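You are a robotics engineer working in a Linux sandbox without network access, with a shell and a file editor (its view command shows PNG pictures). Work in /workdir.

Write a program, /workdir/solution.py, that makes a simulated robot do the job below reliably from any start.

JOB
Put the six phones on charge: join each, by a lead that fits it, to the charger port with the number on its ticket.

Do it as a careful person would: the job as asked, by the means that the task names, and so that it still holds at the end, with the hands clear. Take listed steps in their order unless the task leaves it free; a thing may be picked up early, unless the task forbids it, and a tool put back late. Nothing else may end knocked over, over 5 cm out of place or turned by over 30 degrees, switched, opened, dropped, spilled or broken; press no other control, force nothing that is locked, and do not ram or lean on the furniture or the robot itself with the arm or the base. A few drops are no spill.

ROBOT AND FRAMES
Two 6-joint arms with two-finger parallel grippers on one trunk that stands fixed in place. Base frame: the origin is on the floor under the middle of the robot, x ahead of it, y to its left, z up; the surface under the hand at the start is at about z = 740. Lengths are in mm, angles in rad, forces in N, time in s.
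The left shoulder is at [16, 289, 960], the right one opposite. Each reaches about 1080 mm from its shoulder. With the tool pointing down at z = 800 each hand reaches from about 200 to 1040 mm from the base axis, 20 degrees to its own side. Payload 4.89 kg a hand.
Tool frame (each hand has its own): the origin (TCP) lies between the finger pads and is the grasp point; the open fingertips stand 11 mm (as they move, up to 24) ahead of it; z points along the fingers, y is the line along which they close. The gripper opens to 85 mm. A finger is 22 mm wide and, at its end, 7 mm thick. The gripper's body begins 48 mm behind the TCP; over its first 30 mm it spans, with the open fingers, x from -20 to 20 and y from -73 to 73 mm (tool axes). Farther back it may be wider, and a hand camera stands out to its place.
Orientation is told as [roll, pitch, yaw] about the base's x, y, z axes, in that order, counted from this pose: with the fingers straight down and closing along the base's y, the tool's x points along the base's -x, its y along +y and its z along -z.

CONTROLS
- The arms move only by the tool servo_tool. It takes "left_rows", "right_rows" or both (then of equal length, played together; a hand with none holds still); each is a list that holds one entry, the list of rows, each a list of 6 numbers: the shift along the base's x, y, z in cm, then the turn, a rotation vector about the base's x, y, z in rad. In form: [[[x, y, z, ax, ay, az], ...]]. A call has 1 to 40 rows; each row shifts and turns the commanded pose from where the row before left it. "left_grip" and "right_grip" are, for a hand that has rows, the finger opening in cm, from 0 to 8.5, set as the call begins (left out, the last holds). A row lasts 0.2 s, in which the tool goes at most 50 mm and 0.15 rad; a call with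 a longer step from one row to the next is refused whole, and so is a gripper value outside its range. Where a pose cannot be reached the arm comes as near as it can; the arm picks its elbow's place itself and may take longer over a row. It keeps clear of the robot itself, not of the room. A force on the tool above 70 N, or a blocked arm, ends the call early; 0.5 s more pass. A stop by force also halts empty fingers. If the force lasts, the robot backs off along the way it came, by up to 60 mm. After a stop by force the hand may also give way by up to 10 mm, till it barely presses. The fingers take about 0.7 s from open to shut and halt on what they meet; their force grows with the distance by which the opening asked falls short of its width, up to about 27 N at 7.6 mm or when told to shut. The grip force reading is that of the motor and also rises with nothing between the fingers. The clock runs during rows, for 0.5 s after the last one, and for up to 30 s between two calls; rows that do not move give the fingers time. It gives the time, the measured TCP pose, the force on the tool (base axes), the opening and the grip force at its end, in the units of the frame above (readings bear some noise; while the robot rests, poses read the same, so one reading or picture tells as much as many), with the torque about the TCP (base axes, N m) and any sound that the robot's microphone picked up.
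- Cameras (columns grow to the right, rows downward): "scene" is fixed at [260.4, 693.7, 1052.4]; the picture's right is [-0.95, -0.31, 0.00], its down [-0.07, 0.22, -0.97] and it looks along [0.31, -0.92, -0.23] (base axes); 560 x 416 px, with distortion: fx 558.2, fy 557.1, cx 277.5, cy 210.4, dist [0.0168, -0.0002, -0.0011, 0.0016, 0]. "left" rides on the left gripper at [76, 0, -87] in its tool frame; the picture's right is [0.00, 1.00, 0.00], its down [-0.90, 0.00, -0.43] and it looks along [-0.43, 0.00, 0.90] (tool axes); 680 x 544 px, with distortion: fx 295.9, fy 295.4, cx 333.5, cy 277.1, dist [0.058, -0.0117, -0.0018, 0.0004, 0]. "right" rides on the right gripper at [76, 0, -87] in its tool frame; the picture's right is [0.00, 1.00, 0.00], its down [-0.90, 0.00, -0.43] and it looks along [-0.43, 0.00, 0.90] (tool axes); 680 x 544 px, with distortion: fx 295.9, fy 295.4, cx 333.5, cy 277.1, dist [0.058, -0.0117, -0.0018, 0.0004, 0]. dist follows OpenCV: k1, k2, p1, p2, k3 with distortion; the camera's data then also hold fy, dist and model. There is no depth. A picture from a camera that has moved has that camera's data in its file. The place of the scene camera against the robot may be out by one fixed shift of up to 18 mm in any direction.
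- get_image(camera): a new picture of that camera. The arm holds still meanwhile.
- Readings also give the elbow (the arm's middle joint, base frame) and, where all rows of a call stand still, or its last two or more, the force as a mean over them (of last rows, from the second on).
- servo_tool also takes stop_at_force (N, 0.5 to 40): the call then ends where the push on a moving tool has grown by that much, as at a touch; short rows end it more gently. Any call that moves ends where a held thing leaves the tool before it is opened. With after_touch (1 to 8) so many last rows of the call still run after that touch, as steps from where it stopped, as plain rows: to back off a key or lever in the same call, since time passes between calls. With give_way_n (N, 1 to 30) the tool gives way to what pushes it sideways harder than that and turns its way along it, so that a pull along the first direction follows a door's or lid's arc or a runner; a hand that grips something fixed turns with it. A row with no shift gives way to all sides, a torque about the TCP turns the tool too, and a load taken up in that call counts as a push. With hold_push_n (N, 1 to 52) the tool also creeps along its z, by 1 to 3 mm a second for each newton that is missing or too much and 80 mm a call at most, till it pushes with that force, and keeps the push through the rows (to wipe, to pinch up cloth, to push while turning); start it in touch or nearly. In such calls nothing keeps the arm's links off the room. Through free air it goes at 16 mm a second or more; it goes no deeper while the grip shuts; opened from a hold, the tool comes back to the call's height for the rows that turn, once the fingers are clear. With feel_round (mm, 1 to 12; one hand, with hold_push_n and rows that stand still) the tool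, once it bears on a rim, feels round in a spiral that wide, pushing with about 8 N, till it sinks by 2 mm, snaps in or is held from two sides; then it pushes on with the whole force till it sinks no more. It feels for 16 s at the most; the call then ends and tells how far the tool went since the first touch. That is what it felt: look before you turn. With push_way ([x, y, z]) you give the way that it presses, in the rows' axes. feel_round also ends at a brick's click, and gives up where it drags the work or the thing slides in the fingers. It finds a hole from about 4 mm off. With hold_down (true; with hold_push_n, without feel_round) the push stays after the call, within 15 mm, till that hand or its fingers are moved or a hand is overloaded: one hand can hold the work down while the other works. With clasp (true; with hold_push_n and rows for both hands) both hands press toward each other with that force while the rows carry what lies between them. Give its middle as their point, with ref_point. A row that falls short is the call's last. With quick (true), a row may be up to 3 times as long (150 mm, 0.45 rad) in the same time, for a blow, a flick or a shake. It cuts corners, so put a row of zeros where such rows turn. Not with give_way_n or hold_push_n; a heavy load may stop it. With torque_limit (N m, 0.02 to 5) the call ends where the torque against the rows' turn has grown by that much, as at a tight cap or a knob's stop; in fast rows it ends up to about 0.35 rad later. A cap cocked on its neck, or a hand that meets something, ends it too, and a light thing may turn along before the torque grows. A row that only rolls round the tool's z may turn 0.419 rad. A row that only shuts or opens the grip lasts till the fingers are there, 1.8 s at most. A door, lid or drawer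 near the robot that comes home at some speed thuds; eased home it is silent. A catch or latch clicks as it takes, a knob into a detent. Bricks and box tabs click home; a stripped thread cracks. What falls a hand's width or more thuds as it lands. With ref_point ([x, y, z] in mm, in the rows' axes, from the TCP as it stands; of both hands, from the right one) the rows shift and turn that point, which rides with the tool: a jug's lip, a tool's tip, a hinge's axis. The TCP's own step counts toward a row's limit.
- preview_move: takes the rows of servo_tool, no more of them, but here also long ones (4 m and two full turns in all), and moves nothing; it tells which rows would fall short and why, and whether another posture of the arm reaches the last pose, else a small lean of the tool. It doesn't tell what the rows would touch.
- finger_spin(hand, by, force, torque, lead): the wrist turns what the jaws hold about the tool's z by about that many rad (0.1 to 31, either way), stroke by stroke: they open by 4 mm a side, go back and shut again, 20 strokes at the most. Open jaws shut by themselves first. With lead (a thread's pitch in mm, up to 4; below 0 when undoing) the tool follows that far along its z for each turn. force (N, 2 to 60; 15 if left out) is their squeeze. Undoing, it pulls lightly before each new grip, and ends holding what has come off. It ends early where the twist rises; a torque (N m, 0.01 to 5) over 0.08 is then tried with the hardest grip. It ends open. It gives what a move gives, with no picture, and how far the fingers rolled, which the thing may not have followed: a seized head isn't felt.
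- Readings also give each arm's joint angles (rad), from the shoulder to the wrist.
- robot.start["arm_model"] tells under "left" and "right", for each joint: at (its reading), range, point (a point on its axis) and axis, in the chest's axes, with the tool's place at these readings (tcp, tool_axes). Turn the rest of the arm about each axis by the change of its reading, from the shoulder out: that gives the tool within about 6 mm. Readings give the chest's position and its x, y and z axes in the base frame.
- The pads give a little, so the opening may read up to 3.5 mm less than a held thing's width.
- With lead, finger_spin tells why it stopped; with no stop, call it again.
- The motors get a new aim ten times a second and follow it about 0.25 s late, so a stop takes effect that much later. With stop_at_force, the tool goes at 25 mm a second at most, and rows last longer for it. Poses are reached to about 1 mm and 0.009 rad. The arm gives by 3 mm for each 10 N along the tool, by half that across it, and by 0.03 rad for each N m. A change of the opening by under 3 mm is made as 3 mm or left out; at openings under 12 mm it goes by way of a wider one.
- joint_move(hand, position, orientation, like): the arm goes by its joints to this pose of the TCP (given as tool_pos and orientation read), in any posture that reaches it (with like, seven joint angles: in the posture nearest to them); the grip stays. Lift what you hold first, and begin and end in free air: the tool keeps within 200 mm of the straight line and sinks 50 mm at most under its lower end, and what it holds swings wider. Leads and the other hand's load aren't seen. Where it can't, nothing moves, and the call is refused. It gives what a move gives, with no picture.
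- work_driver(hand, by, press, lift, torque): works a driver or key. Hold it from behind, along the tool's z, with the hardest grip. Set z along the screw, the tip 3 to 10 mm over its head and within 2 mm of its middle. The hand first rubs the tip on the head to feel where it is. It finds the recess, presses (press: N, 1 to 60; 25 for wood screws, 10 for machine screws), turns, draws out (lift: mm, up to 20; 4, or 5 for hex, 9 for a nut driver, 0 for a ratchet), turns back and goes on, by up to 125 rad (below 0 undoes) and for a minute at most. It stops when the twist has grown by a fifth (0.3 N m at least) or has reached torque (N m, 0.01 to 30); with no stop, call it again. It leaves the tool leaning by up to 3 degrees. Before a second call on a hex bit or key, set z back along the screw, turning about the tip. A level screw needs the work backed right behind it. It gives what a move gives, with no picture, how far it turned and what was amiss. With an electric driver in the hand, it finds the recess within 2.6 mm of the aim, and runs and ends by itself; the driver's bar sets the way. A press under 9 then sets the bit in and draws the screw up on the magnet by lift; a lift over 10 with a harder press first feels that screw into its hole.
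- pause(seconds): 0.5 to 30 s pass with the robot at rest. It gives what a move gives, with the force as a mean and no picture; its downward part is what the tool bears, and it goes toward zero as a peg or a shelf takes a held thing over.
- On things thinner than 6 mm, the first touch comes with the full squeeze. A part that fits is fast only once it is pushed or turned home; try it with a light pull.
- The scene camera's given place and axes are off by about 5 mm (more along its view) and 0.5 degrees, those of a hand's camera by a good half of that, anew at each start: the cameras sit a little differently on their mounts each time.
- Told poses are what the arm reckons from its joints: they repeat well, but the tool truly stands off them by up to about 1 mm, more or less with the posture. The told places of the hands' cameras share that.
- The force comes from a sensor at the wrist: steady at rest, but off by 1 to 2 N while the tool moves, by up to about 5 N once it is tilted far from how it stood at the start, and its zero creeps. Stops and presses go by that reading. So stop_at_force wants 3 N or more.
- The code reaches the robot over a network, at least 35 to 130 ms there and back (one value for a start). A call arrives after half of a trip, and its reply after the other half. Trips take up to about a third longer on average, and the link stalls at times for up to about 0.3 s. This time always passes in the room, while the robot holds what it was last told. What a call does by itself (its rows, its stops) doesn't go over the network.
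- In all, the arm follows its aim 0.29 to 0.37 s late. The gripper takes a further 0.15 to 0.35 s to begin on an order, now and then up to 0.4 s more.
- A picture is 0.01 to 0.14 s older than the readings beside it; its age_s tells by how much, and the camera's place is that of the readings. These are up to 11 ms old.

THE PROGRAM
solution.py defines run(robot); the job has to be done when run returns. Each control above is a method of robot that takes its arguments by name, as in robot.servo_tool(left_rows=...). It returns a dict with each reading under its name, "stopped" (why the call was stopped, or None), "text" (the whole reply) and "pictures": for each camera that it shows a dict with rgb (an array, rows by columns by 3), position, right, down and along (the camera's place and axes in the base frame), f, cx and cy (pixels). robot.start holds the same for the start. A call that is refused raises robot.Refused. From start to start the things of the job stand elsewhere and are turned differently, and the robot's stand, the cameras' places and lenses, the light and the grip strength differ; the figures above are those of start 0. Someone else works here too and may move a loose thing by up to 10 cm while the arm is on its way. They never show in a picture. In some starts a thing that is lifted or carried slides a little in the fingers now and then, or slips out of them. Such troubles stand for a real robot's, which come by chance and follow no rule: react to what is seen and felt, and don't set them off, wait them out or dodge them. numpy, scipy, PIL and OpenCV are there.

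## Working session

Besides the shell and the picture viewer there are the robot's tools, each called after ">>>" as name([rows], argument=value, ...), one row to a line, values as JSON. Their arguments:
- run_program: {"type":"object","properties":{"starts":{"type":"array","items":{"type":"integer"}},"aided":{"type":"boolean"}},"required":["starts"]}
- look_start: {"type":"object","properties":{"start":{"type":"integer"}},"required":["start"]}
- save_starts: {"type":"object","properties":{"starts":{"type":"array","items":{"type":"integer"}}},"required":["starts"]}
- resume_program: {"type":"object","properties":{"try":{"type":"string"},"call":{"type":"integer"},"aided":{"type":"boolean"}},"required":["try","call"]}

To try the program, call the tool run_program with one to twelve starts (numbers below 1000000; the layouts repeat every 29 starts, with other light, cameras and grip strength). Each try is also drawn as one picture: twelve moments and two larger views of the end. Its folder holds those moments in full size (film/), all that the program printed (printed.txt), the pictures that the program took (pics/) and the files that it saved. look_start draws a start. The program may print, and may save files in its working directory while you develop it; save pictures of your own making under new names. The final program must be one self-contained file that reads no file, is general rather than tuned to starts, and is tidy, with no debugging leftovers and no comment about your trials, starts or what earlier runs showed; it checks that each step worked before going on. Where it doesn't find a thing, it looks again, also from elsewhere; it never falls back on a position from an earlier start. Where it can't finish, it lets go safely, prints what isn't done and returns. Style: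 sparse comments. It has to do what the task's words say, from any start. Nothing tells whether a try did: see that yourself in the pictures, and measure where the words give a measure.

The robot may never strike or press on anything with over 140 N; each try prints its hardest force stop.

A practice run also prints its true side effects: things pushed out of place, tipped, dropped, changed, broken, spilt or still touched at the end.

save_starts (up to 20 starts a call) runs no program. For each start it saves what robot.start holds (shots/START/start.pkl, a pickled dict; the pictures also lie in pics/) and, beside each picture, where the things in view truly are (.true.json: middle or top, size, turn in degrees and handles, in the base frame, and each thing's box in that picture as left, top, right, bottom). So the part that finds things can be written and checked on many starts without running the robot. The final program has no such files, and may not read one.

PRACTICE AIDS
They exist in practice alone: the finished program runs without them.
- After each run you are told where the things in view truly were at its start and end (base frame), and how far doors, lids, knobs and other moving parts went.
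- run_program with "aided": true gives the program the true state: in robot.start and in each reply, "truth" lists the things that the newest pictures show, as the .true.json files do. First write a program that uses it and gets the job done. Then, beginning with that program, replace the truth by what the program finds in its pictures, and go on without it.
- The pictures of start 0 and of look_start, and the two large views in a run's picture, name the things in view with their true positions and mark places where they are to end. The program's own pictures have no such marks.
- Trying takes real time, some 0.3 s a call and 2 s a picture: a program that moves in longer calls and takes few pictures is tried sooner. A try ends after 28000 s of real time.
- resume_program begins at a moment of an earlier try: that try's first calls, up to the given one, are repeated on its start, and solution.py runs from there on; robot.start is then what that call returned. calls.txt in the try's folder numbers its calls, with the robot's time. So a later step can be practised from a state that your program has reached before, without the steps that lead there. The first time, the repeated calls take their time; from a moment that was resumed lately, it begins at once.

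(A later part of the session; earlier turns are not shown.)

```bash
cd /workdir/dev; cat job.py
```

```text
from skills import *

SOCKET_HEIGHT = 32.0


class Listener:
    """The robot, with a count of the pops heard: the sound of a plug coming out."""

    def __init__(self, robot):
        self.robot, self.start, self.pops = robot, robot.start, 0

    def hear(self, reply):
        self.pops += any(line.startswith("heard") and "pop" in line for line in reply["text"].splitlines())
        return reply

    def servo_tool(self, **orders):
        return self.hear(self.robot.servo_tool(**orders))

    def get_image(self, camera):
        return self.hear(self.robot.get_image(camera=camera))


class Socket:
    def __init__(self, y, kinds):
        self.y, self.kinds, self.places = y, kinds, {}
        self.colour, self.firm, self.setbacks = None, False, 0

    @property
    def place(self):
        return np.mean(list(self.places.values()), 0)


class Link:
    """A phone's socket and the port that its ticket names."""

    def __init__(self, number, phone, port):
        self.number, self.phone, self.port, self.sockets = number, phone, port, (phone, port)

    @property
    def done(self):
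        return self.phone.colour and self.port.colour


class Lead:
    """The small and the wide plug, the cable from one to the other, and how sure it is that they belong together."""

    def __init__(self, plugs, path, margin):
        self.plugs, self.path, self.margin = plugs, path, margin

    def path_from(self, end):
        return self.path[::-1] if end else self.path


def best_pairs(costs, count):
    """The cheapest count pairs of a row and a column, and their cost."""
    rows, columns = costs.shape
    count = min(count, rows, columns)
    padded = np.pad(costs, ((0, columns - count), (0, rows - count)))
    padded[rows:, columns:] = 1e6
    pairs = [(i, j) for i, j in zip(*optimize.linear_sum_assignment(padded)) if i < rows and j < columns]
    return sum(costs[pair] for pair in pairs), pairs


class Job:
    def __init__(self, robot):
        self.robot = Listener(robot)
        self.hands = self.left, self.right = Hand(self.robot, "left"), Hand(self.robot, "right")
        self.links, self.leads, self.charts = [], [], {}

    def travel(self, hand, pose, grip=OPEN):
        """Go there through free air, with the other arm out of the way."""
        move({**{other: [other.park] for other in self.hands}, hand: [pose]}, grip=grip, rest=1)

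    def visit(self, hand, lens, axes):
        self.travel(hand, hand.viewpoint(lens, axes))
        return hand.look()

    def find_fixture(self):
        for x, y in ((620, 20), (680, -60), (560, -100), (640, 120)):
            found = find_charger(self.visit(self.left, [x, y, 1090], attitude(0, PITCH)))
            if found:
                self.face, self.middle = found
                self.right.wall = self.middle - 520
                return
        raise Unable("the charger was not found")

    def digits(self, hand, first, last, height, count):
        for x, y in ((-60, 0), (-30, 30), (-90, -20), (-45, 60)):
            lens = [self.face + x, self.middle + (first + last) / 2 + y, TABLE + 220]
            view = self.visit(hand, lens, attitude(0, PITCH))
            digits = find_digits(view, self.face, self.middle + first, self.middle + last, TABLE + height)
            if len(digits) == count:
                return digits
        raise Unable("the numbers could not be read")

    def read_tickets(self):
        tickets = self.digits(self.left, 105, 380, 38, 3) + self.digits(self.right, -380, -105, 38, 3)
        labels = self.digits(self.right, -105, 105, 56, 6)
        likeness = np.array([[ticket @ label for _, label in labels] for _, ticket in tickets])
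        for row, column in zip(*optimize.linear_sum_assignment(-likeness)):
            if likeness[row, column] < 0.8:
                raise Unable("a ticket matches no port")
            phone, port = Socket(tickets[row][0], ("flat", "round")), Socket(labels[column][0], ("wide",))
            self.links.append(Link(column + 1, phone, port))

    @property
    def sockets(self):
        return [socket for link in self.links for socket in link.sockets]

    def measure(self, hand, sockets):
        """Find these sockets with this hand's camera. Gives those that show an empty hole."""
        ys = [socket.y for socket in sockets]
        stops = np.linspace(max(ys) + 45, min(ys) - 45, 3 + int(np.ptp(ys) / 80))
        views = [self.visit(hand, [self.face - 128, y, TABLE + 103], attitude(0, -0.6)) for y in stops]
        glide(hand, (hand.aim + [-40, 0, 80], hand.aim_axes))
        empty = []
        for socket in sockets:
            place, kind, contrast = find_socket(views, np.array([self.face, socket.y, TABLE + SOCKET_HEIGHT]), socket.kinds)
            if contrast > 0.3:
                socket.places[hand], socket.y, socket.kinds = place, place[1], (kind,)
                empty.append(socket)
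        return empty

    def serves(self, hand, socket):
        return (hand.sign * (socket.y - self.middle) > -60
                and hand.room(np.array([self.face - 20, socket.y, TABLE + 54]), attitude(0, PITCH)) > -10)

    def find_sockets(self):
        for hand in self.hands:
            missing = [socket for socket in self.sockets if self.serves(hand, socket)]
            for _ in range(3):
                if missing:
                    found = self.measure(hand, missing)
                    missing = [socket for socket in missing if socket not in found]
        if not all(socket.places for socket in self.sockets):
            raise Unable("a socket was not found")
        self.face = np.median([link.port.place[0] for link in self.links])

    def side_of(self, point):
        return self.left if point[1] > self.middle else self.right

    def seated(self, socket):
        """A plugged-in plug where the survey shows it."""
        middle = self.charts[self.side_of(socket.place)].view.drop(socket.place - [BODY / 2, 0, 0], AXIS)
        return Plug(socket.kinds[0], socket.colour, [*middle[:2], 0], socket=socket)

    def loose_plugs(self, chart, wanted):
        x, y = chart.grid[..., 0], chart.grid[..., 1]
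        allowed = wanted & (x < self.face + np.where(abs(y - self.middle) < 105, -4, 12))
        for socket in self.sockets:
            if socket.colour:
                spot = chart.view.drop(socket.place - [BODY / 2, 0, 0], AXIS)
                allowed &= (abs(x - spot[0]) > 22) | (abs(y - spot[1]) > 12)
        return [plug for plug in find_plugs(chart, allowed) if plug.score > 0.4]

    def survey(self, shift):
        views = {hand: [] for hand in self.hands}
        for pitch in (-0.3, 0.3):
            lenses = {hand: [self.face - 170, self.middle + 180 * hand.sign, TABLE + 280] + shift for hand in views}
            move({hand: [hand.viewpoint(lenses[hand], attitude(0, pitch))] for hand in views}, grip=OPEN, rest=1)
            for hand in views:
                views[hand].insert(0, hand.look())
        self.take_stock(views)

    def take_stock(self, views):
        plugs = []
        for hand in self.hands:
            chart = Chart(views[hand], self.face - 420, self.face + 40, self.middle - 520, self.middle + 520, 1.0)
            aside = hand.sign * (chart.grid[..., 1] - self.middle)
            plugs += self.loose_plugs(chart, (aside > -20) & (aside < 470))
            self.charts[hand] = chart
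        for old in (plug for lead in self.leads for plug in lead.plugs if not plug.socket):
            plug = fit_plug([self.charts[self.side_of(old.middle)]], old.kind, old.colour, old.pose * [1, 1, 1, 0, 0])
            plug.score += 0.15
            plugs += [plug] * int(plug.score > 0.35)
        self.plugs = distinct(plugs)
        self.plugs += [self.seated(socket) for link in self.links for socket in link.sockets
                       if socket.colour and not link.done]
        self.leads = [lead for colour in KINDS for lead in self.pair_up(colour)]

    def follow(self, plug, goals):
        own = self.charts[self.side_of(plug.middle)]
        other = next(chart for chart in self.charts.values() if chart is not own)
        return trace(own, merged(own, other, plug.colour), plug, goals)

    def pair_up(self, colour):
        """Which plugs share a cable, by tracing and by what the last survey found."""
        ends = [[plug for plug in self.plugs if (plug.colour, plug.kind) == (colour, kind)] for kind in KINDS[colour]]
        if not all(ends):
            return []
        costs, paths = zip(*(self.follow(small, ends[1]) for small in ends[0]))
        costs = np.minimum(costs, 40)
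        costs += np.add.outer(*([25 * max(0, 0.7 - p.score) - 50 * bool(p.socket) for p in plugs] for plugs in ends))
        costs += 200 * np.outer(*([bool(plug.socket) for plug in plugs] for plugs in ends))
        for lead in self.leads:
            stayed = ([np.exp(-(np.linalg.norm(plug.middle - old.middle) / 50) ** 2) * (old.colour == colour)
                       for plug in plugs] for old, plugs in zip(lead.plugs, ends))
            costs -= 0.7 * min(lead.margin, 15) * np.outer(*stayed)
        count = sum(not link.done and KINDS[colour][0] in link.phone.kinds for link in self.links)
        total, pairs = best_pairs(costs, count)
        leads = []
        for row, column in pairs:
            barred = costs.copy()
            barred[row, column] += 40
            leads.append(Lead([ends[0][row], ends[1][column]], paths[row][column], best_pairs(barred, count)[0] - total))
        return leads

    def allot(self):
        """Give each unfinished link a lead: the one it has begun with, else the nearest that fits."""
        links = [link for link in self.links if not link.done]

        def distance(link, lead):
            begun = [socket if socket.colour else None for socket in link.sockets]
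            if begun != [plug.socket for plug in lead.plugs] or lead.plugs[0].kind not in link.phone.kinds:
                return 1e8
            return (lead.path[:, 1].mean() - link.phone.y) ** 2

        costs = np.array([[distance(link, lead) for lead in self.leads] for link in links])
        return [(links[i], self.leads[j]) for i, j in zip(*optimize.linear_sum_assignment(costs)) if costs[i, j] < 1e8]

    def limit(self, y):
        return min([self.face] + [socket.place[0] for socket in self.sockets if abs(socket.y - y) < 65]) - 2

    def fits(self, grip, hand):
        return grip.front() < self.limit(grip.centre[1]) and grip.pose_for(hand) is not None

    def holds(self, plug, socket):
        """The hands and grips with which the plug could go straight into the socket, if nothing lay beside it."""
        if abs(plug.heading) > 1.6 or not -0.35 < plug.tilt < 0.3:
            return []
        hands = sorted(socket.places, key=lambda hand: -hand.sign * (plug.middle[1] - self.middle))
        grips = [Grip(plug.point(along), plug.heading, plug.shape.width, PITCH) for along in (0, -3, -6)]
        return [(hand, grip) for hand in hands for grip in grips if self.fits(grip, hand)]

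    def trouble(self, link, lead, end):
        """Roughly how many plugs would have to be shifted if this end were plugged in now."""
        plug, other, socket = lead.plugs[end], lead.plugs[1 - end], link.sockets[end]
        chart = self.charts[self.side_of(plug.middle)]
        blocked = min([grip.clutter(chart) for _, grip in self.holds(plug, socket)], default=0.5)
        ends = [Plug(plug.kind, plug.colour, [self.face - BODY / 2, own.y, 0]) for own in (socket, link.sockets[1 - end])]
        cable = drape(ends[0], ends[1] if other.socket else other)
        gaps = [np.linalg.norm(cable - loose.middle, axis=1).min() for another in self.leads
                for loose in another.plugs if another is not lead and not loose.socket]
        covered = np.exp(-(np.array(gaps) / 25) ** 2).sum()
        dragged = 0 if other.socket else max(0, np.linalg.norm(cable[0] - cable[-1]) - 190) / 50
        doubt = max(0, 8 - lead.margin) * (0.5 if other.socket else 0.05)
        return covered + 0.8 * blocked + dragged + doubt + 0.3 * socket.setbacks + abs(plug.middle[1] - self.middle) / 700

    def close_look(self, hand, plug):
        """The plug's pose in space, from along the fingers' way and from both sides; and the first chart."""
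        yaw = np.clip(plug.heading, -1.2, 1.2)
        axes, (x, y, _) = attitude(yaw, PITCH), plug.middle
        lenses = [plug.middle - 165 * axes[:, 2] + aside * axes[:, 1] for aside in (95, -95, 0)]
        charts = [Chart([self.visit(hand, lens, axes)], x - 90, x + 90, y - 90, y + 90, 0.5) for lens in lenses][::-1]
        return self.locate(plug, charts), charts[0]

    def locate(self, plug, charts):
        guesses = self.loose_plugs(charts[0], np.linalg.norm(charts[0].grid - plug.middle, axis=2) < 15)
        guesses = [guess for guess in guesses if (guess.kind, guess.colour) == (plug.kind, plug.colour)]
        guesses = sorted(guesses, key=lambda guess: -guess.score)[:2]
        guesses.append(fit_plug(charts[:1], plug.kind, plug.colour, plug.pose))
        found = max((fit_plug(charts, plug.kind, plug.colour, guess.pose, flat=False) for guess in guesses),
                    key=lambda fit: fit.score + 0.1 * np.cos(fit.heading - plug.heading))
        lying = fit_plug(charts, plug.kind, plug.colour, found.pose * [1, 1, 1, 0, 0])
        if found.score < 0.2:
            raise Unable("the plug is not where it was")
        return lying if lying.score > found.score - 0.04 else found

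    def free_spot(self, hand, grip, lead, end, socket):
        """The shift and turn of a grip on the lead that leave its plug clear and fit to be taken."""
        plug, other, path = lead.plugs[end], lead.plugs[1 - end], lead.path_from(end)
        chart = self.charts[self.side_of(plug.middle)]
        taken = ((blur(chart.cover, 1.0) > 0.5) | ~chart.seen).astype(np.uint8)
        for points, width in ((path[:25], 7), (plug.point([-22, 24])[:, :2], 9), (plug.point([-6, 15])[:, :2], plug.shape.width + 6)):
            cv2.polylines(taken, [np.rint(points - chart.corner).astype(np.int32)[:, ::-1]], False, 0, width)
        free = cv2.distanceTransform(1 - taken, cv2.DIST_L2, 3)
        held = np.r_[grip.centre[:2], AXIS]
        anchor = other.socket.place - [BODY + RELIEF, 0, 0] if other.socket else other.tail
        tether = 0.85 * (CABLE - STRIDE * np.linalg.norm(path - held[:2], axis=1).argmin())
        tether = max(tether, np.linalg.norm(held - anchor))
        turn = np.clip(grip.heading - plug.heading, -1.7, 1.7) - grip.heading
        turn *= np.clip(1.2 - np.linalg.norm(plug.middle - held) / 100, 0, 1)
        offset = attitude(turn) @ attitude() @ (plug.middle - held)
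        options = []
        for shift in lattice(np.arange(-130, 61, 10), np.arange(-130, 131, 10), [0]):
            spot = Plug(plug.kind, plug.colour, [*(held + shift + offset)[:2], plug.heading + turn])
            way = plug.point([0, -25]) + np.linspace(0.3, 1, 8)[:, None, None] * (spot.point([0, -25]) - plug.point([0, -25]))
            distance, stretch = np.linalg.norm(shift), np.linalg.norm(held + shift - anchor) - tether
            if distance >= 20 + 15 * min(socket.setbacks, 3) and (stretch < 0 or not other.socket):
                merit = (min(chart.at(free, spot.point(np.linspace(-12, 12, 5))).min(), 26) - 0.1 * distance
                         - 6 * (chart.at(free, way) < 7).mean() - 0.3 * max(0, shift @ ahead(plug.heading))
                         - 0.5 * max(0, spot.middle[0] - self.face + 55) - 0.1 * max(0, stretch))
                options.append((merit, shift, spot))
        for merit, shift, spot in sorted(options, key=lambda option: -option[0]):
            moved = grip._replace(centre=held + shift, heading=grip.heading + turn)
            after = Grip(spot.middle, spot.heading, plug.shape.width, PITCH).pose()
            if self.fits(moved, hand) and max(arm.room(*after) for arm in socket.places) > 10:
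                return merit, moved, spot
        return None

    def lay(self, hand, grip):
        position, axes = grip.pose_for(hand)
        glide(hand, (position - 8 * axes[:, 2], axes), step=8)
        move({hand: [(position + UP, axes)]}, step=2, stop_at_force=4)
        let_go(hand)

    def shift(self, lead, end, socket, chart):
        """Draw a plug that cannot be taken as it lies to a better place, by its body, neck or cable."""
        plug, survey = lead.plugs[end], self.charts[self.side_of(lead.plugs[end].middle)]
        path = np.r_[plug.point(np.arange(-10, -23, -4))[:, :2], lead.path_from(end)[1:]]
        grips = [Grip(plug.middle, plug.heading, plug.shape.width, 0), Grip(plug.point(-24), plug.heading, 5, 0)]
        for index in range(6, 50):
            way = path[index - 3] - path[index + 3]
            grips.append(Grip(path[index], np.arctan2(way[1], way[0]), 5, 0))
        plans = []
        for rank, grip in enumerate(grips):
            grip = grip._replace(heading=wrap(grip.heading + np.pi * (abs(grip.heading) > 1.65)))
            clutter = grip.clutter(chart if rank < 8 else survey)
            hands = [hand for hand in self.hands if self.fits(grip, hand)]
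            if hands and clutter < 0.7 and len(plans) < 8:
                hand = self.side_of(plug.middle) if len(hands) > 1 else hands[0]
                option = self.free_spot(hand, grip, lead, end, socket)
                if option:
                    plans.append((option[0] - 15 * clutter - 0.3 * rank, hand, grip) + option[1:])
        if not plans:
            raise Unable("no free hold on the lead")
        plans.sort(key=lambda plan: -plan[0])
        _, hand, grip, moved, spot = plans[socket.setbacks // 2 % len(plans)]
        position, axes = grip.pose_for(hand)
        self.travel(hand, (position + 100 * UP, axes))
        take(hand, grip)
        glide(hand, (hand.aim + 6 * UP, axes))
        self.lay(hand, moved)
        lead.plugs[end] = spot

    def lift(self, hand, plug):
        """Draw the held plug back along the table till it is clear of the phones, and raise it."""
        back = max(0, (plug.tip[0] - self.limit(plug.tip[1]) + 8) / max(np.cos(plug.heading), 0.5))
        drawn, axes = hand.aim + 2 * UP - back * ahead(plug.heading), hand.aim_axes
        glide(hand, (drawn, axes), (drawn - (CARRY - plug.middle[2]) * axes[:, 2], axes), step=12)

    def plug_in(self, lead, end, socket):
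        """One go at plugging in this end of the lead, or at making it ready for that."""
        plug = lead.plugs[end]
        hand = next((hand for hand, _ in self.holds(plug, socket)), self.side_of(plug.middle))
        plug, chart = self.close_look(hand, plug)
        lead.plugs[end] = plug
        grips = [grip for arm, grip in self.holds(plug, socket) if arm is hand and grip.clutter(chart) < 0.5]
        if not grips or socket.setbacks % 4 == 2:
            return self.shift(lead, end, socket, chart)
        table = take(hand, grips[0])
        tip = (plug.tip + (table - TABLE) * UP - hand.position) @ hand.axes * [1, 0, 1]
        self.lift(hand, plug)
        if abs(hand.opening - plug.shape.width) < 1.8:
            place, axes = socket.places[hand].copy(), attitude(0, PITCH + plug.tilt)
            place[2] = (place[2] + table + SOCKET_HEIGHT) / 2
            above = np.array([place[0] - 20, place[1], CARRY]) - axes @ tip
            glide(hand, (np.minimum(above, [hand.aim[0], np.inf, np.inf]), axes), (above, axes), step=15)
            outcome = insert(hand, tip, axes, place, plug.shape.nose + max(self.face - place[0], 0))
            if outcome:
                socket.colour, socket.firm = plug.colour, outcome == "home"
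                socket.places = {hand: place + [max(self.face - place[0], 0), 0, 0]}
                lead.plugs[end] = self.seated(socket)
                return let_go(hand)
            glide(hand, (hand.aim - [12, 0, 0], axes), (above, axes), step=6)
        option = self.free_spot(hand, grips[0], lead, end, socket)
        resting = option[1] if option else grips[0]
        glide(hand, (resting.pose_for(hand)[0] + (CARRY - AXIS) * UP, resting.pose_for(hand)[1]), step=15)
        self.lay(hand, resting)
        self.measure(hand, [socket])
        raise Unable("the plug did not go in")

    def press(self, socket):
        """Feel whether a plug is still in this socket, and push it home."""
        hand, width = next(iter(socket.places)), SHAPES[socket.kinds[0]].width
        position, axes = Grip(socket.place - [BODY / 2 + 4, 0, 0], 0, width, PITCH).pose()
        position[2] += socket.place[2] - AXIS
        self.travel(hand, (position - 90 * axes[:, 2], axes), width + 9)
        move({hand: [(position, axes)]}, step=5, stop_at_force=4)
        glide(hand, (hand.aim, axes), grip=0, rest=5)
        held = abs(hand.opening - width) < 1.8
        snapped = held and push(hand, hand.aim + [22, 0, 0], 25 if socket.firm else 35)
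        let_go(hand)
        socket.firm = held and (socket.firm or snapped)
        if not held:
            socket.colour = None
            for arm in self.hands:
                if self.serves(arm, socket):
                    self.measure(arm, [socket])

    def step(self, idle):
        pops, self.robot.pops = self.robot.pops, 0
        for socket in self.sockets:
            if socket.colour and (pops or not socket.firm):
                self.press(socket)
        self.survey(min(idle, 1) * 35 * ahead(2.4 * idle))
        if not all(link.done for link in self.links):
            moves = [(link, lead, end) for link, lead in self.allot() for end in (0, 1) if not lead.plugs[end].socket]
            if moves:
                link, lead, end = min(moves, key=lambda option: self.trouble(*option))
                try:
                    self.plug_in(lead, end, link.sockets[end])
                finally:
                    link.sockets[end].setbacks += 1
        return all(socket.firm for socket in self.sockets) and not self.robot.pops

    def connect_all(self):
        idle = best = 0
        while idle < 10:
            try:
                if self.step(idle):
                    return
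            except Unable:
                self.release()
            count = sum(socket.firm for socket in self.sockets)
            idle, best = (0, count) if count > best else (idle + 1, best)

    def release(self):
        for hand in self.hands:
            if hand.position[2] < TABLE + 110:
                let_go(hand)


def run(robot):
    job = Job(robot)
    try:
        job.find_fixture()
        job.read_tickets()
        job.find_sockets()
        job.connect_all()
    except Unable as reason:
        print("Stopped:", reason)
    job.release()
    move({hand: [hand.park] for hand in job.hands})
    for link in job.links:
        if not link.done:
            print(f"Phone {link.number} is not on charge.")
```

```bash
cd /workdir/dev; cat core.py skills.py
```

```text
import cv2
import numpy as np
from scipy import ndimage, optimize
from scipy.spatial.transform import Rotation

TABLE = 740.0
OPEN = 85.0
UP = np.array([0.0, 0.0, 1.0])
STILL = [0.0] * 6


class Unable(Exception):
    pass


def attitude(yaw=0.0, pitch=0.0, roll=0.0):
    return Rotation.from_euler("xyz", [roll, pitch, yaw]).as_matrix() @ np.diag([-1.0, 1.0, -1.0])


def sample(image, uv):
    flat = np.asarray(uv, np.float32).reshape(1, -1, 2)
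    values = [cv2.remap(image, flat[:, i:i + 32000], None, cv2.INTER_LINEAR, borderMode=cv2.BORDER_REPLICATE)
              for i in range(0, flat.shape[1], 32000)]
    return np.concatenate(values, 1).reshape(np.shape(uv)[:-1])


def blur(image, sigma):
    return cv2.GaussianBlur(image, (0, 0), sigma)


def disc(size):
    return cv2.getStructuringElement(cv2.MORPH_ELLIPSE, (size, size))


class View:
    """A picture with its camera; fix is the mount's shift and turn in the camera's axes."""

    def __init__(self, picture, fix=np.zeros(6)):
        u, _, v = np.linalg.svd([picture[k] for k in ("right", "down", "along")])
        self.origin = np.asarray(picture["position"], float) + fix[:3] @ u @ v
        self.axes = Rotation.from_rotvec(fix[3:]).as_matrix() @ u @ v
        self.focal = np.array([picture["f"], picture.get("fy", picture["f"])])
        self.centre = np.array([picture["cx"], picture["cy"]])
        self.dist = np.asarray(picture.get("dist", np.zeros(5)), float)
        self.rgb = picture["rgb"]

    def project(self, points):
        q = (np.asarray(points, float) - self.origin) @ self.axes.T
        depth = np.maximum(q[..., 2], 1e-3)
        x, y = q[..., 0] / depth, q[..., 1] / depth
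        r = np.minimum(x * x + y * y, 3.0)
        k1, k2, p1, p2, k3 = self.dist
        gain = 1 + r * (k1 + r * (k2 + r * k3))
        bent = [x * gain + 2 * p1 * x * y + p2 * (r + 2 * x * x), y * gain + p1 * (r + 2 * y * y) + 2 * p2 * x * y]
        return np.stack(bent, -1) * self.focal + self.centre

    def drop(self, points, height):
        """Where the lines of sight through points meet a level plane."""
        rays = np.asarray(points, float) - self.origin
        return self.origin + rays * ((height - self.origin[2]) / rays[..., 2:])

    def warp(self, image, points):
        uv = self.project(points).astype(np.float32)
        return cv2.remap(image, uv[..., 0], uv[..., 1], cv2.INTER_LINEAR)


def calibrate(picture, position, axes, opening):
    """The hand camera's mounting error, from the grey backs of the two open finger pads."""
    spots = []
    for side in (1, -1):
        inner, outer = side * (opening / 2 + 1.27), side * (opening / 2 + 6.5)
        spots += [[11, inner, z, 0, side, 0] for z in np.linspace(-24.5, 5, 16)]
        spots += [[11, outer, z, 0, -side, 0] for z in np.linspace(-24.5, -3, 12)]
        spots += [[11, y, -26.5, 0, 0, 1] for y in np.linspace(inner + 1.5 * side, outer - side, 6)]
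    spots = np.array(spots)
    points, inward = position + spots[:, :3] @ axes.T, spots[:, 3:] @ axes.T
    grey = picture["rgb"].astype(np.float32).mean(2)
    view, soft = View(picture), blur(grey, 1.5)
    steps = [np.arange(-span, span + 0.1, 0.8) for span in (7.2, 7.2, 12.8)]
    shifts = np.stack(np.meshgrid(*steps), -1).reshape(-1, 1, 3)
    bright, dark = (sample(soft, view.project((points + s * inward)[::2] - shifts @ view.axes)) for s in (0.7, -0.7))
    fix = np.r_[shifts[np.sqrt(np.clip(bright - dark, 0, None)).sum(1).argmax(), 0], 0, 0, 0]
    grey = blur(grey, 0.7)
    spread = np.array([2, 2, 4, 0.003, 0.003, 0.003])
    for reach in (4, 2, 2):
        view = View(picture, fix)
        uv = view.project(points)
        normal = (view.project(points + np.cross(inward, axes[:, 0])) - uv)[:, ::-1] * [1, -1]
        normal *= ((view.project(points + inward) - uv) * normal).sum(1, keepdims=True)
        normal /= np.linalg.norm(normal, axis=1, keepdims=True)
        offsets = np.arange(-reach, reach + 0.01, 0.1)
        bright, dark = (sample(grey, uv[:, None] + (offsets[:, None] + s) * normal[:, None]) for s in (0.7, -0.7))
        weight = np.clip(bright - dark - 0.6 * (bright - dark).max(1, keepdims=True), 1e-6, None)
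        edge = uv + (weight @ offsets / weight.sum(1))[:, None] * normal

        def misfit(f):
            return np.r_[((View(picture, f).project(points) - edge) * normal).sum(1) / 0.3, f / spread]

        fix = optimize.least_squares(misfit, fix, loss="soft_l1", x_scale=spread).x
    return fix, np.abs(misfit(fix)[:-6]).mean() * 0.3


class Hand:
    """One arm: its readings, its commanded pose and its camera."""

    def __init__(self, robot, side):
        self.robot, self.side = robot, side
        self.sign = 1 if side == "left" else -1
        self.read(robot.start)
        self.aim, self.aim_axes = self.position, self.axes
        picture = robot.start["pictures"][side]
        self.fix, _ = calibrate(picture, self.position, self.axes, self.opening)
        self.lens = (View(picture, self.fix).origin - self.position) @ self.axes
        self.base = np.add(robot.start["chest position"], robot.start["arm_model"][side]["point"][0])
        self.park = np.array([480.0, 380 * self.sign, 1120]), attitude()
        self.wall = -np.inf

    def read(self, reply):
        self.position = np.array(reply[self.side + "_tool_pos"])
        self.axes = attitude(*reply[self.side + "_orientation"][::-1])
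        self.force = np.array(reply[self.side + "_force"])
        self.opening = reply[self.side + "_gripper_width"]

    def rows(self, path, step):
        rows = []
        for position, axes in path:
            shift = np.asarray(position) - self.aim
            turn = Rotation.from_matrix(axes @ self.aim_axes.T).as_rotvec()
            count = int(np.ceil(max(1, np.linalg.norm(shift) / step, np.linalg.norm(turn) / 0.14)))
            rows += [np.r_[shift / 10, turn] / count] * count
            self.aim, self.aim_axes = np.array(position, float), axes
        return [list(map(float, row)) for row in rows]

    def room(self, position, axes):
        """What the arm has to spare at this pose, in reach and toward the side wall."""
        wrist = position - 242 * axes[:, 2] - self.base
        bearing = np.arctan2(wrist[1], wrist[0]) + self.sign * np.arcsin(134 / max(np.hypot(*wrist[:2]), 134))
        inward = self.sign * np.array([np.sin(bearing), -np.cos(bearing), 0])
        forward = self.sign * np.cross(inward, axes[:, 2])
        forearm_end = wrist - 100 * forward / np.linalg.norm(forward) - 127 * inward
        return min(800 - np.linalg.norm(forearm_end), self.base[1] + forearm_end[1] - self.wall - 80)

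    def viewpoint(self, lens, axes):
        """The tool pose that puts the camera at lens, or as near to it as the arm has room for."""
        position = np.asarray(lens, float) - axes @ self.lens
        for _ in range(40):
            if self.room(position, axes) < 0:
                position[:2] += 0.02 * ([500, 150 * self.sign] - position[:2])
        return position, axes

    def look(self):
        view = View(self.robot.get_image(camera=self.side)["pictures"][self.side], self.fix)
        view.finger_row = view.project(self.position + self.axes @ [11, 0, 27 - self.opening / 6.5])[1] - 4
        return view


def move(paths, step=45.0, grip=None, rest=0, **options):
    """Play the hands' paths, lists of (position, axes), together."""
    rows = {hand: hand.rows(path, step) for hand, path in paths.items()}
    length = max(map(len, rows.values())) + rest
    for first in range(0, length, 40):
        orders = dict(options)
        for hand, own in rows.items():
            orders[hand.side + "_rows"] = [(own + [STILL] * length)[first:min(first + 40, length)]]
            if grip is not None:
                orders[hand.side + "_grip"] = float(grip) / 10
        reply = hand.robot.servo_tool(**orders)
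        if reply["stopped"]:
            break
    for hand in paths:
        hand.read(reply)
        if reply["stopped"]:
            hand.aim, hand.aim_axes = hand.position, hand.axes
    return reply


def level_grid(x0, x1, y0, y1, height, cell=1.0):
    x, y = np.meshgrid(np.arange(x0, x1, cell), np.arange(y0, y1, cell), indexing="ij")
    return np.stack([x, y, np.full_like(x, height)], -1)


def find_charger(view):
    """Front face x and middle y of the one broad white box with dark print on it."""
    grid = level_grid(450, 1150, -500, 400, TABLE + 56, 2.0)
    rgb = view.warp(view.rgb, grid).astype(np.float32)
    low = rgb.min(2)
    pale = (low > 0.72 * rgb.max(2)) & (low > 0.5 * np.percentile(low, 99))
    solid = ndimage.binary_fill_holes(cv2.morphologyEx(pale.astype(np.uint8), cv2.MORPH_CLOSE, disc(3)))
    labels, count = ndimage.label(cv2.morphologyEx(solid.astype(np.uint8), cv2.MORPH_OPEN, np.ones((17, 25))))
    for label in range(1, count + 1):
        blob = labels == label
        points = grid[blob]
        depth, width = np.ptp(points[:, :2], axis=0)
        if 70 < depth < 200 and 160 < width < 280 and (~pale[blob]).mean() > 0.02:
            rear = points[points[:, 0] > points[:, 0].max() - 60]
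            front = view.drop([np.percentile(points[:, 0], 0.5), 0, TABLE + 56], TABLE)[0]
            return front, (rear[:, 1].min() + rear[:, 1].max()) / 2
    return None
from tracer import *

PITCH = -0.35
TIP = 23.8
CARRY = TABLE + 62


class Grip(namedtuple("Grip", "centre heading width pitch")):
    """Where the fingertips come down round a thing of this width; their pitch is along its heading."""

    @property
    def opening(self):
        return max(self.width + 8, 13)

    def pose(self, roll=0.0):
        axes = attitude(self.heading, 0, roll) @ attitude() @ attitude(0, self.pitch)
        position = np.r_[self.centre[:2], 0] - axes @ [0, 0, TIP]
        position[2] = TABLE + 11 * abs(axes[2, 0]) + (self.opening / 2 + 7) * abs(axes[2, 1]) - TIP * axes[2, 2]
        return position, axes

    def pose_for(self, hand):
        """The least rolled pose that this arm has room for."""
        poses = (self.pose(roll) for roll in (0, -0.05, -0.1, -0.15))
        return next((pose for pose in poses if hand.room(*pose) > 0), None)

    def front(self):
        """The largest x that the fingers reach at the height of the charger or under it."""
        along, across = np.cos(self.heading), abs(np.sin(self.heading))
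        low = 11 * abs(along) + (self.opening / 2 + 7) * across
        high = 20 * abs(along) + (self.opening / 2 + 32) * across + 50 * np.tan(self.pitch) * along
        return self.centre[0] + max(low, high)

    def clutter(self, chart):
        across = np.linspace(self.width / 2 + 1 + 3.5 * chart.cell, self.opening / 2 + 7.5, 6)
        spots = np.add.outer(np.linspace(-12, 10, 12), 1j * np.r_[across, -across])
        points = planar(complex(*self.centre[:2]) + np.exp(1j * self.heading) * spots)
        return np.sort(chart.at(chart.cover, points), None)[-4:].mean()


def glide(hand, *path, **options):
    reply = move({hand: path}, **options)
    if reply["stopped"]:
        raise Unable(f"the {hand.side} arm was stopped: {reply['stopped']}")


def lower(hand, position, axes):
    """Go down along the fingers till they touch, at about this pose. Gives how much sooner they did."""
    if not move({hand: [(position - 7 * axes[:, 2], axes)]}, step=5, stop_at_force=6)["stopped"]:
        move({hand: [(position + 4 * axes[:, 2], axes)]}, step=1.2, stop_at_force=4)
    return hand.position[2] - position[2]


def take(hand, grip):
    """Close the fingers just above the table. Gives the table's height as this arm reckons it."""
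    position, axes = grip.pose_for(hand)
    glide(hand, (position - 60 * axes[:, 2], axes), grip=grip.opening, rest=1)
    early = lower(hand, position, axes)
    if early > 2.5:
        raise Unable("something is in the way of the fingers")
    glide(hand, (position + (early + 1.3) * UP, axes))
    glide(hand, (hand.aim, axes), grip=0, rest=5)
    if hand.opening < grip.width / 3:
        raise Unable("the fingers closed on nothing")
    return TABLE + np.clip(early, -1, 1)


def let_go(hand):
    glide(hand, (hand.aim, hand.aim_axes), grip=min(max(hand.opening + 7, 13), OPEN), rest=4)
    glide(hand, (hand.aim - 75 * hand.aim_axes[:, 2], hand.aim_axes), step=25)


def push(hand, position, force):
    """Push toward this position, then ease off. True if a plug has snapped in."""
    snapped = "snap" in move({hand: [(position, hand.aim_axes)]}, step=1.2, stop_at_force=force)["text"]
    if np.linalg.norm(hand.force) > 8:
        snapped |= "snap" in move({hand: [(hand.position - [1.5, 0, 0], hand.aim_axes)]})["text"]
    return snapped


def insert(hand, tip, axes, place, depth):
    """Push the held plug, its tip there in the tool frame, into the hole at place: "home", "partly" or None."""
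    mouth = place - axes @ tip
    glide(hand, (mouth - [6, 0, 0], axes), step=12, rest=2)
    mouth -= 0.7 * (hand.position + hand.axes @ tip - place) * [0, 1, 1]
    free, end = hand.force, mouth + [depth + 6, 0, 0]
    for side, up in ((0, 0), (0, 2), (0, -2), (2, 0), (-2, 0), (0, 4), (0, -4)):
        offset = np.array([0, side, up])
        if side or up:
            glide(hand, (mouth + offset - [4, 0, 0], axes))
        if push(hand, end + offset, 22):
            return "home"
        glide(hand, (mouth + offset - [4, 0, 0], axes), step=3, rest=3)
        if np.linalg.norm(hand.force - free) > 2:
            return "home" if push(hand, end + offset + [3, 0, 0], 35) else "partly"
    return None
```

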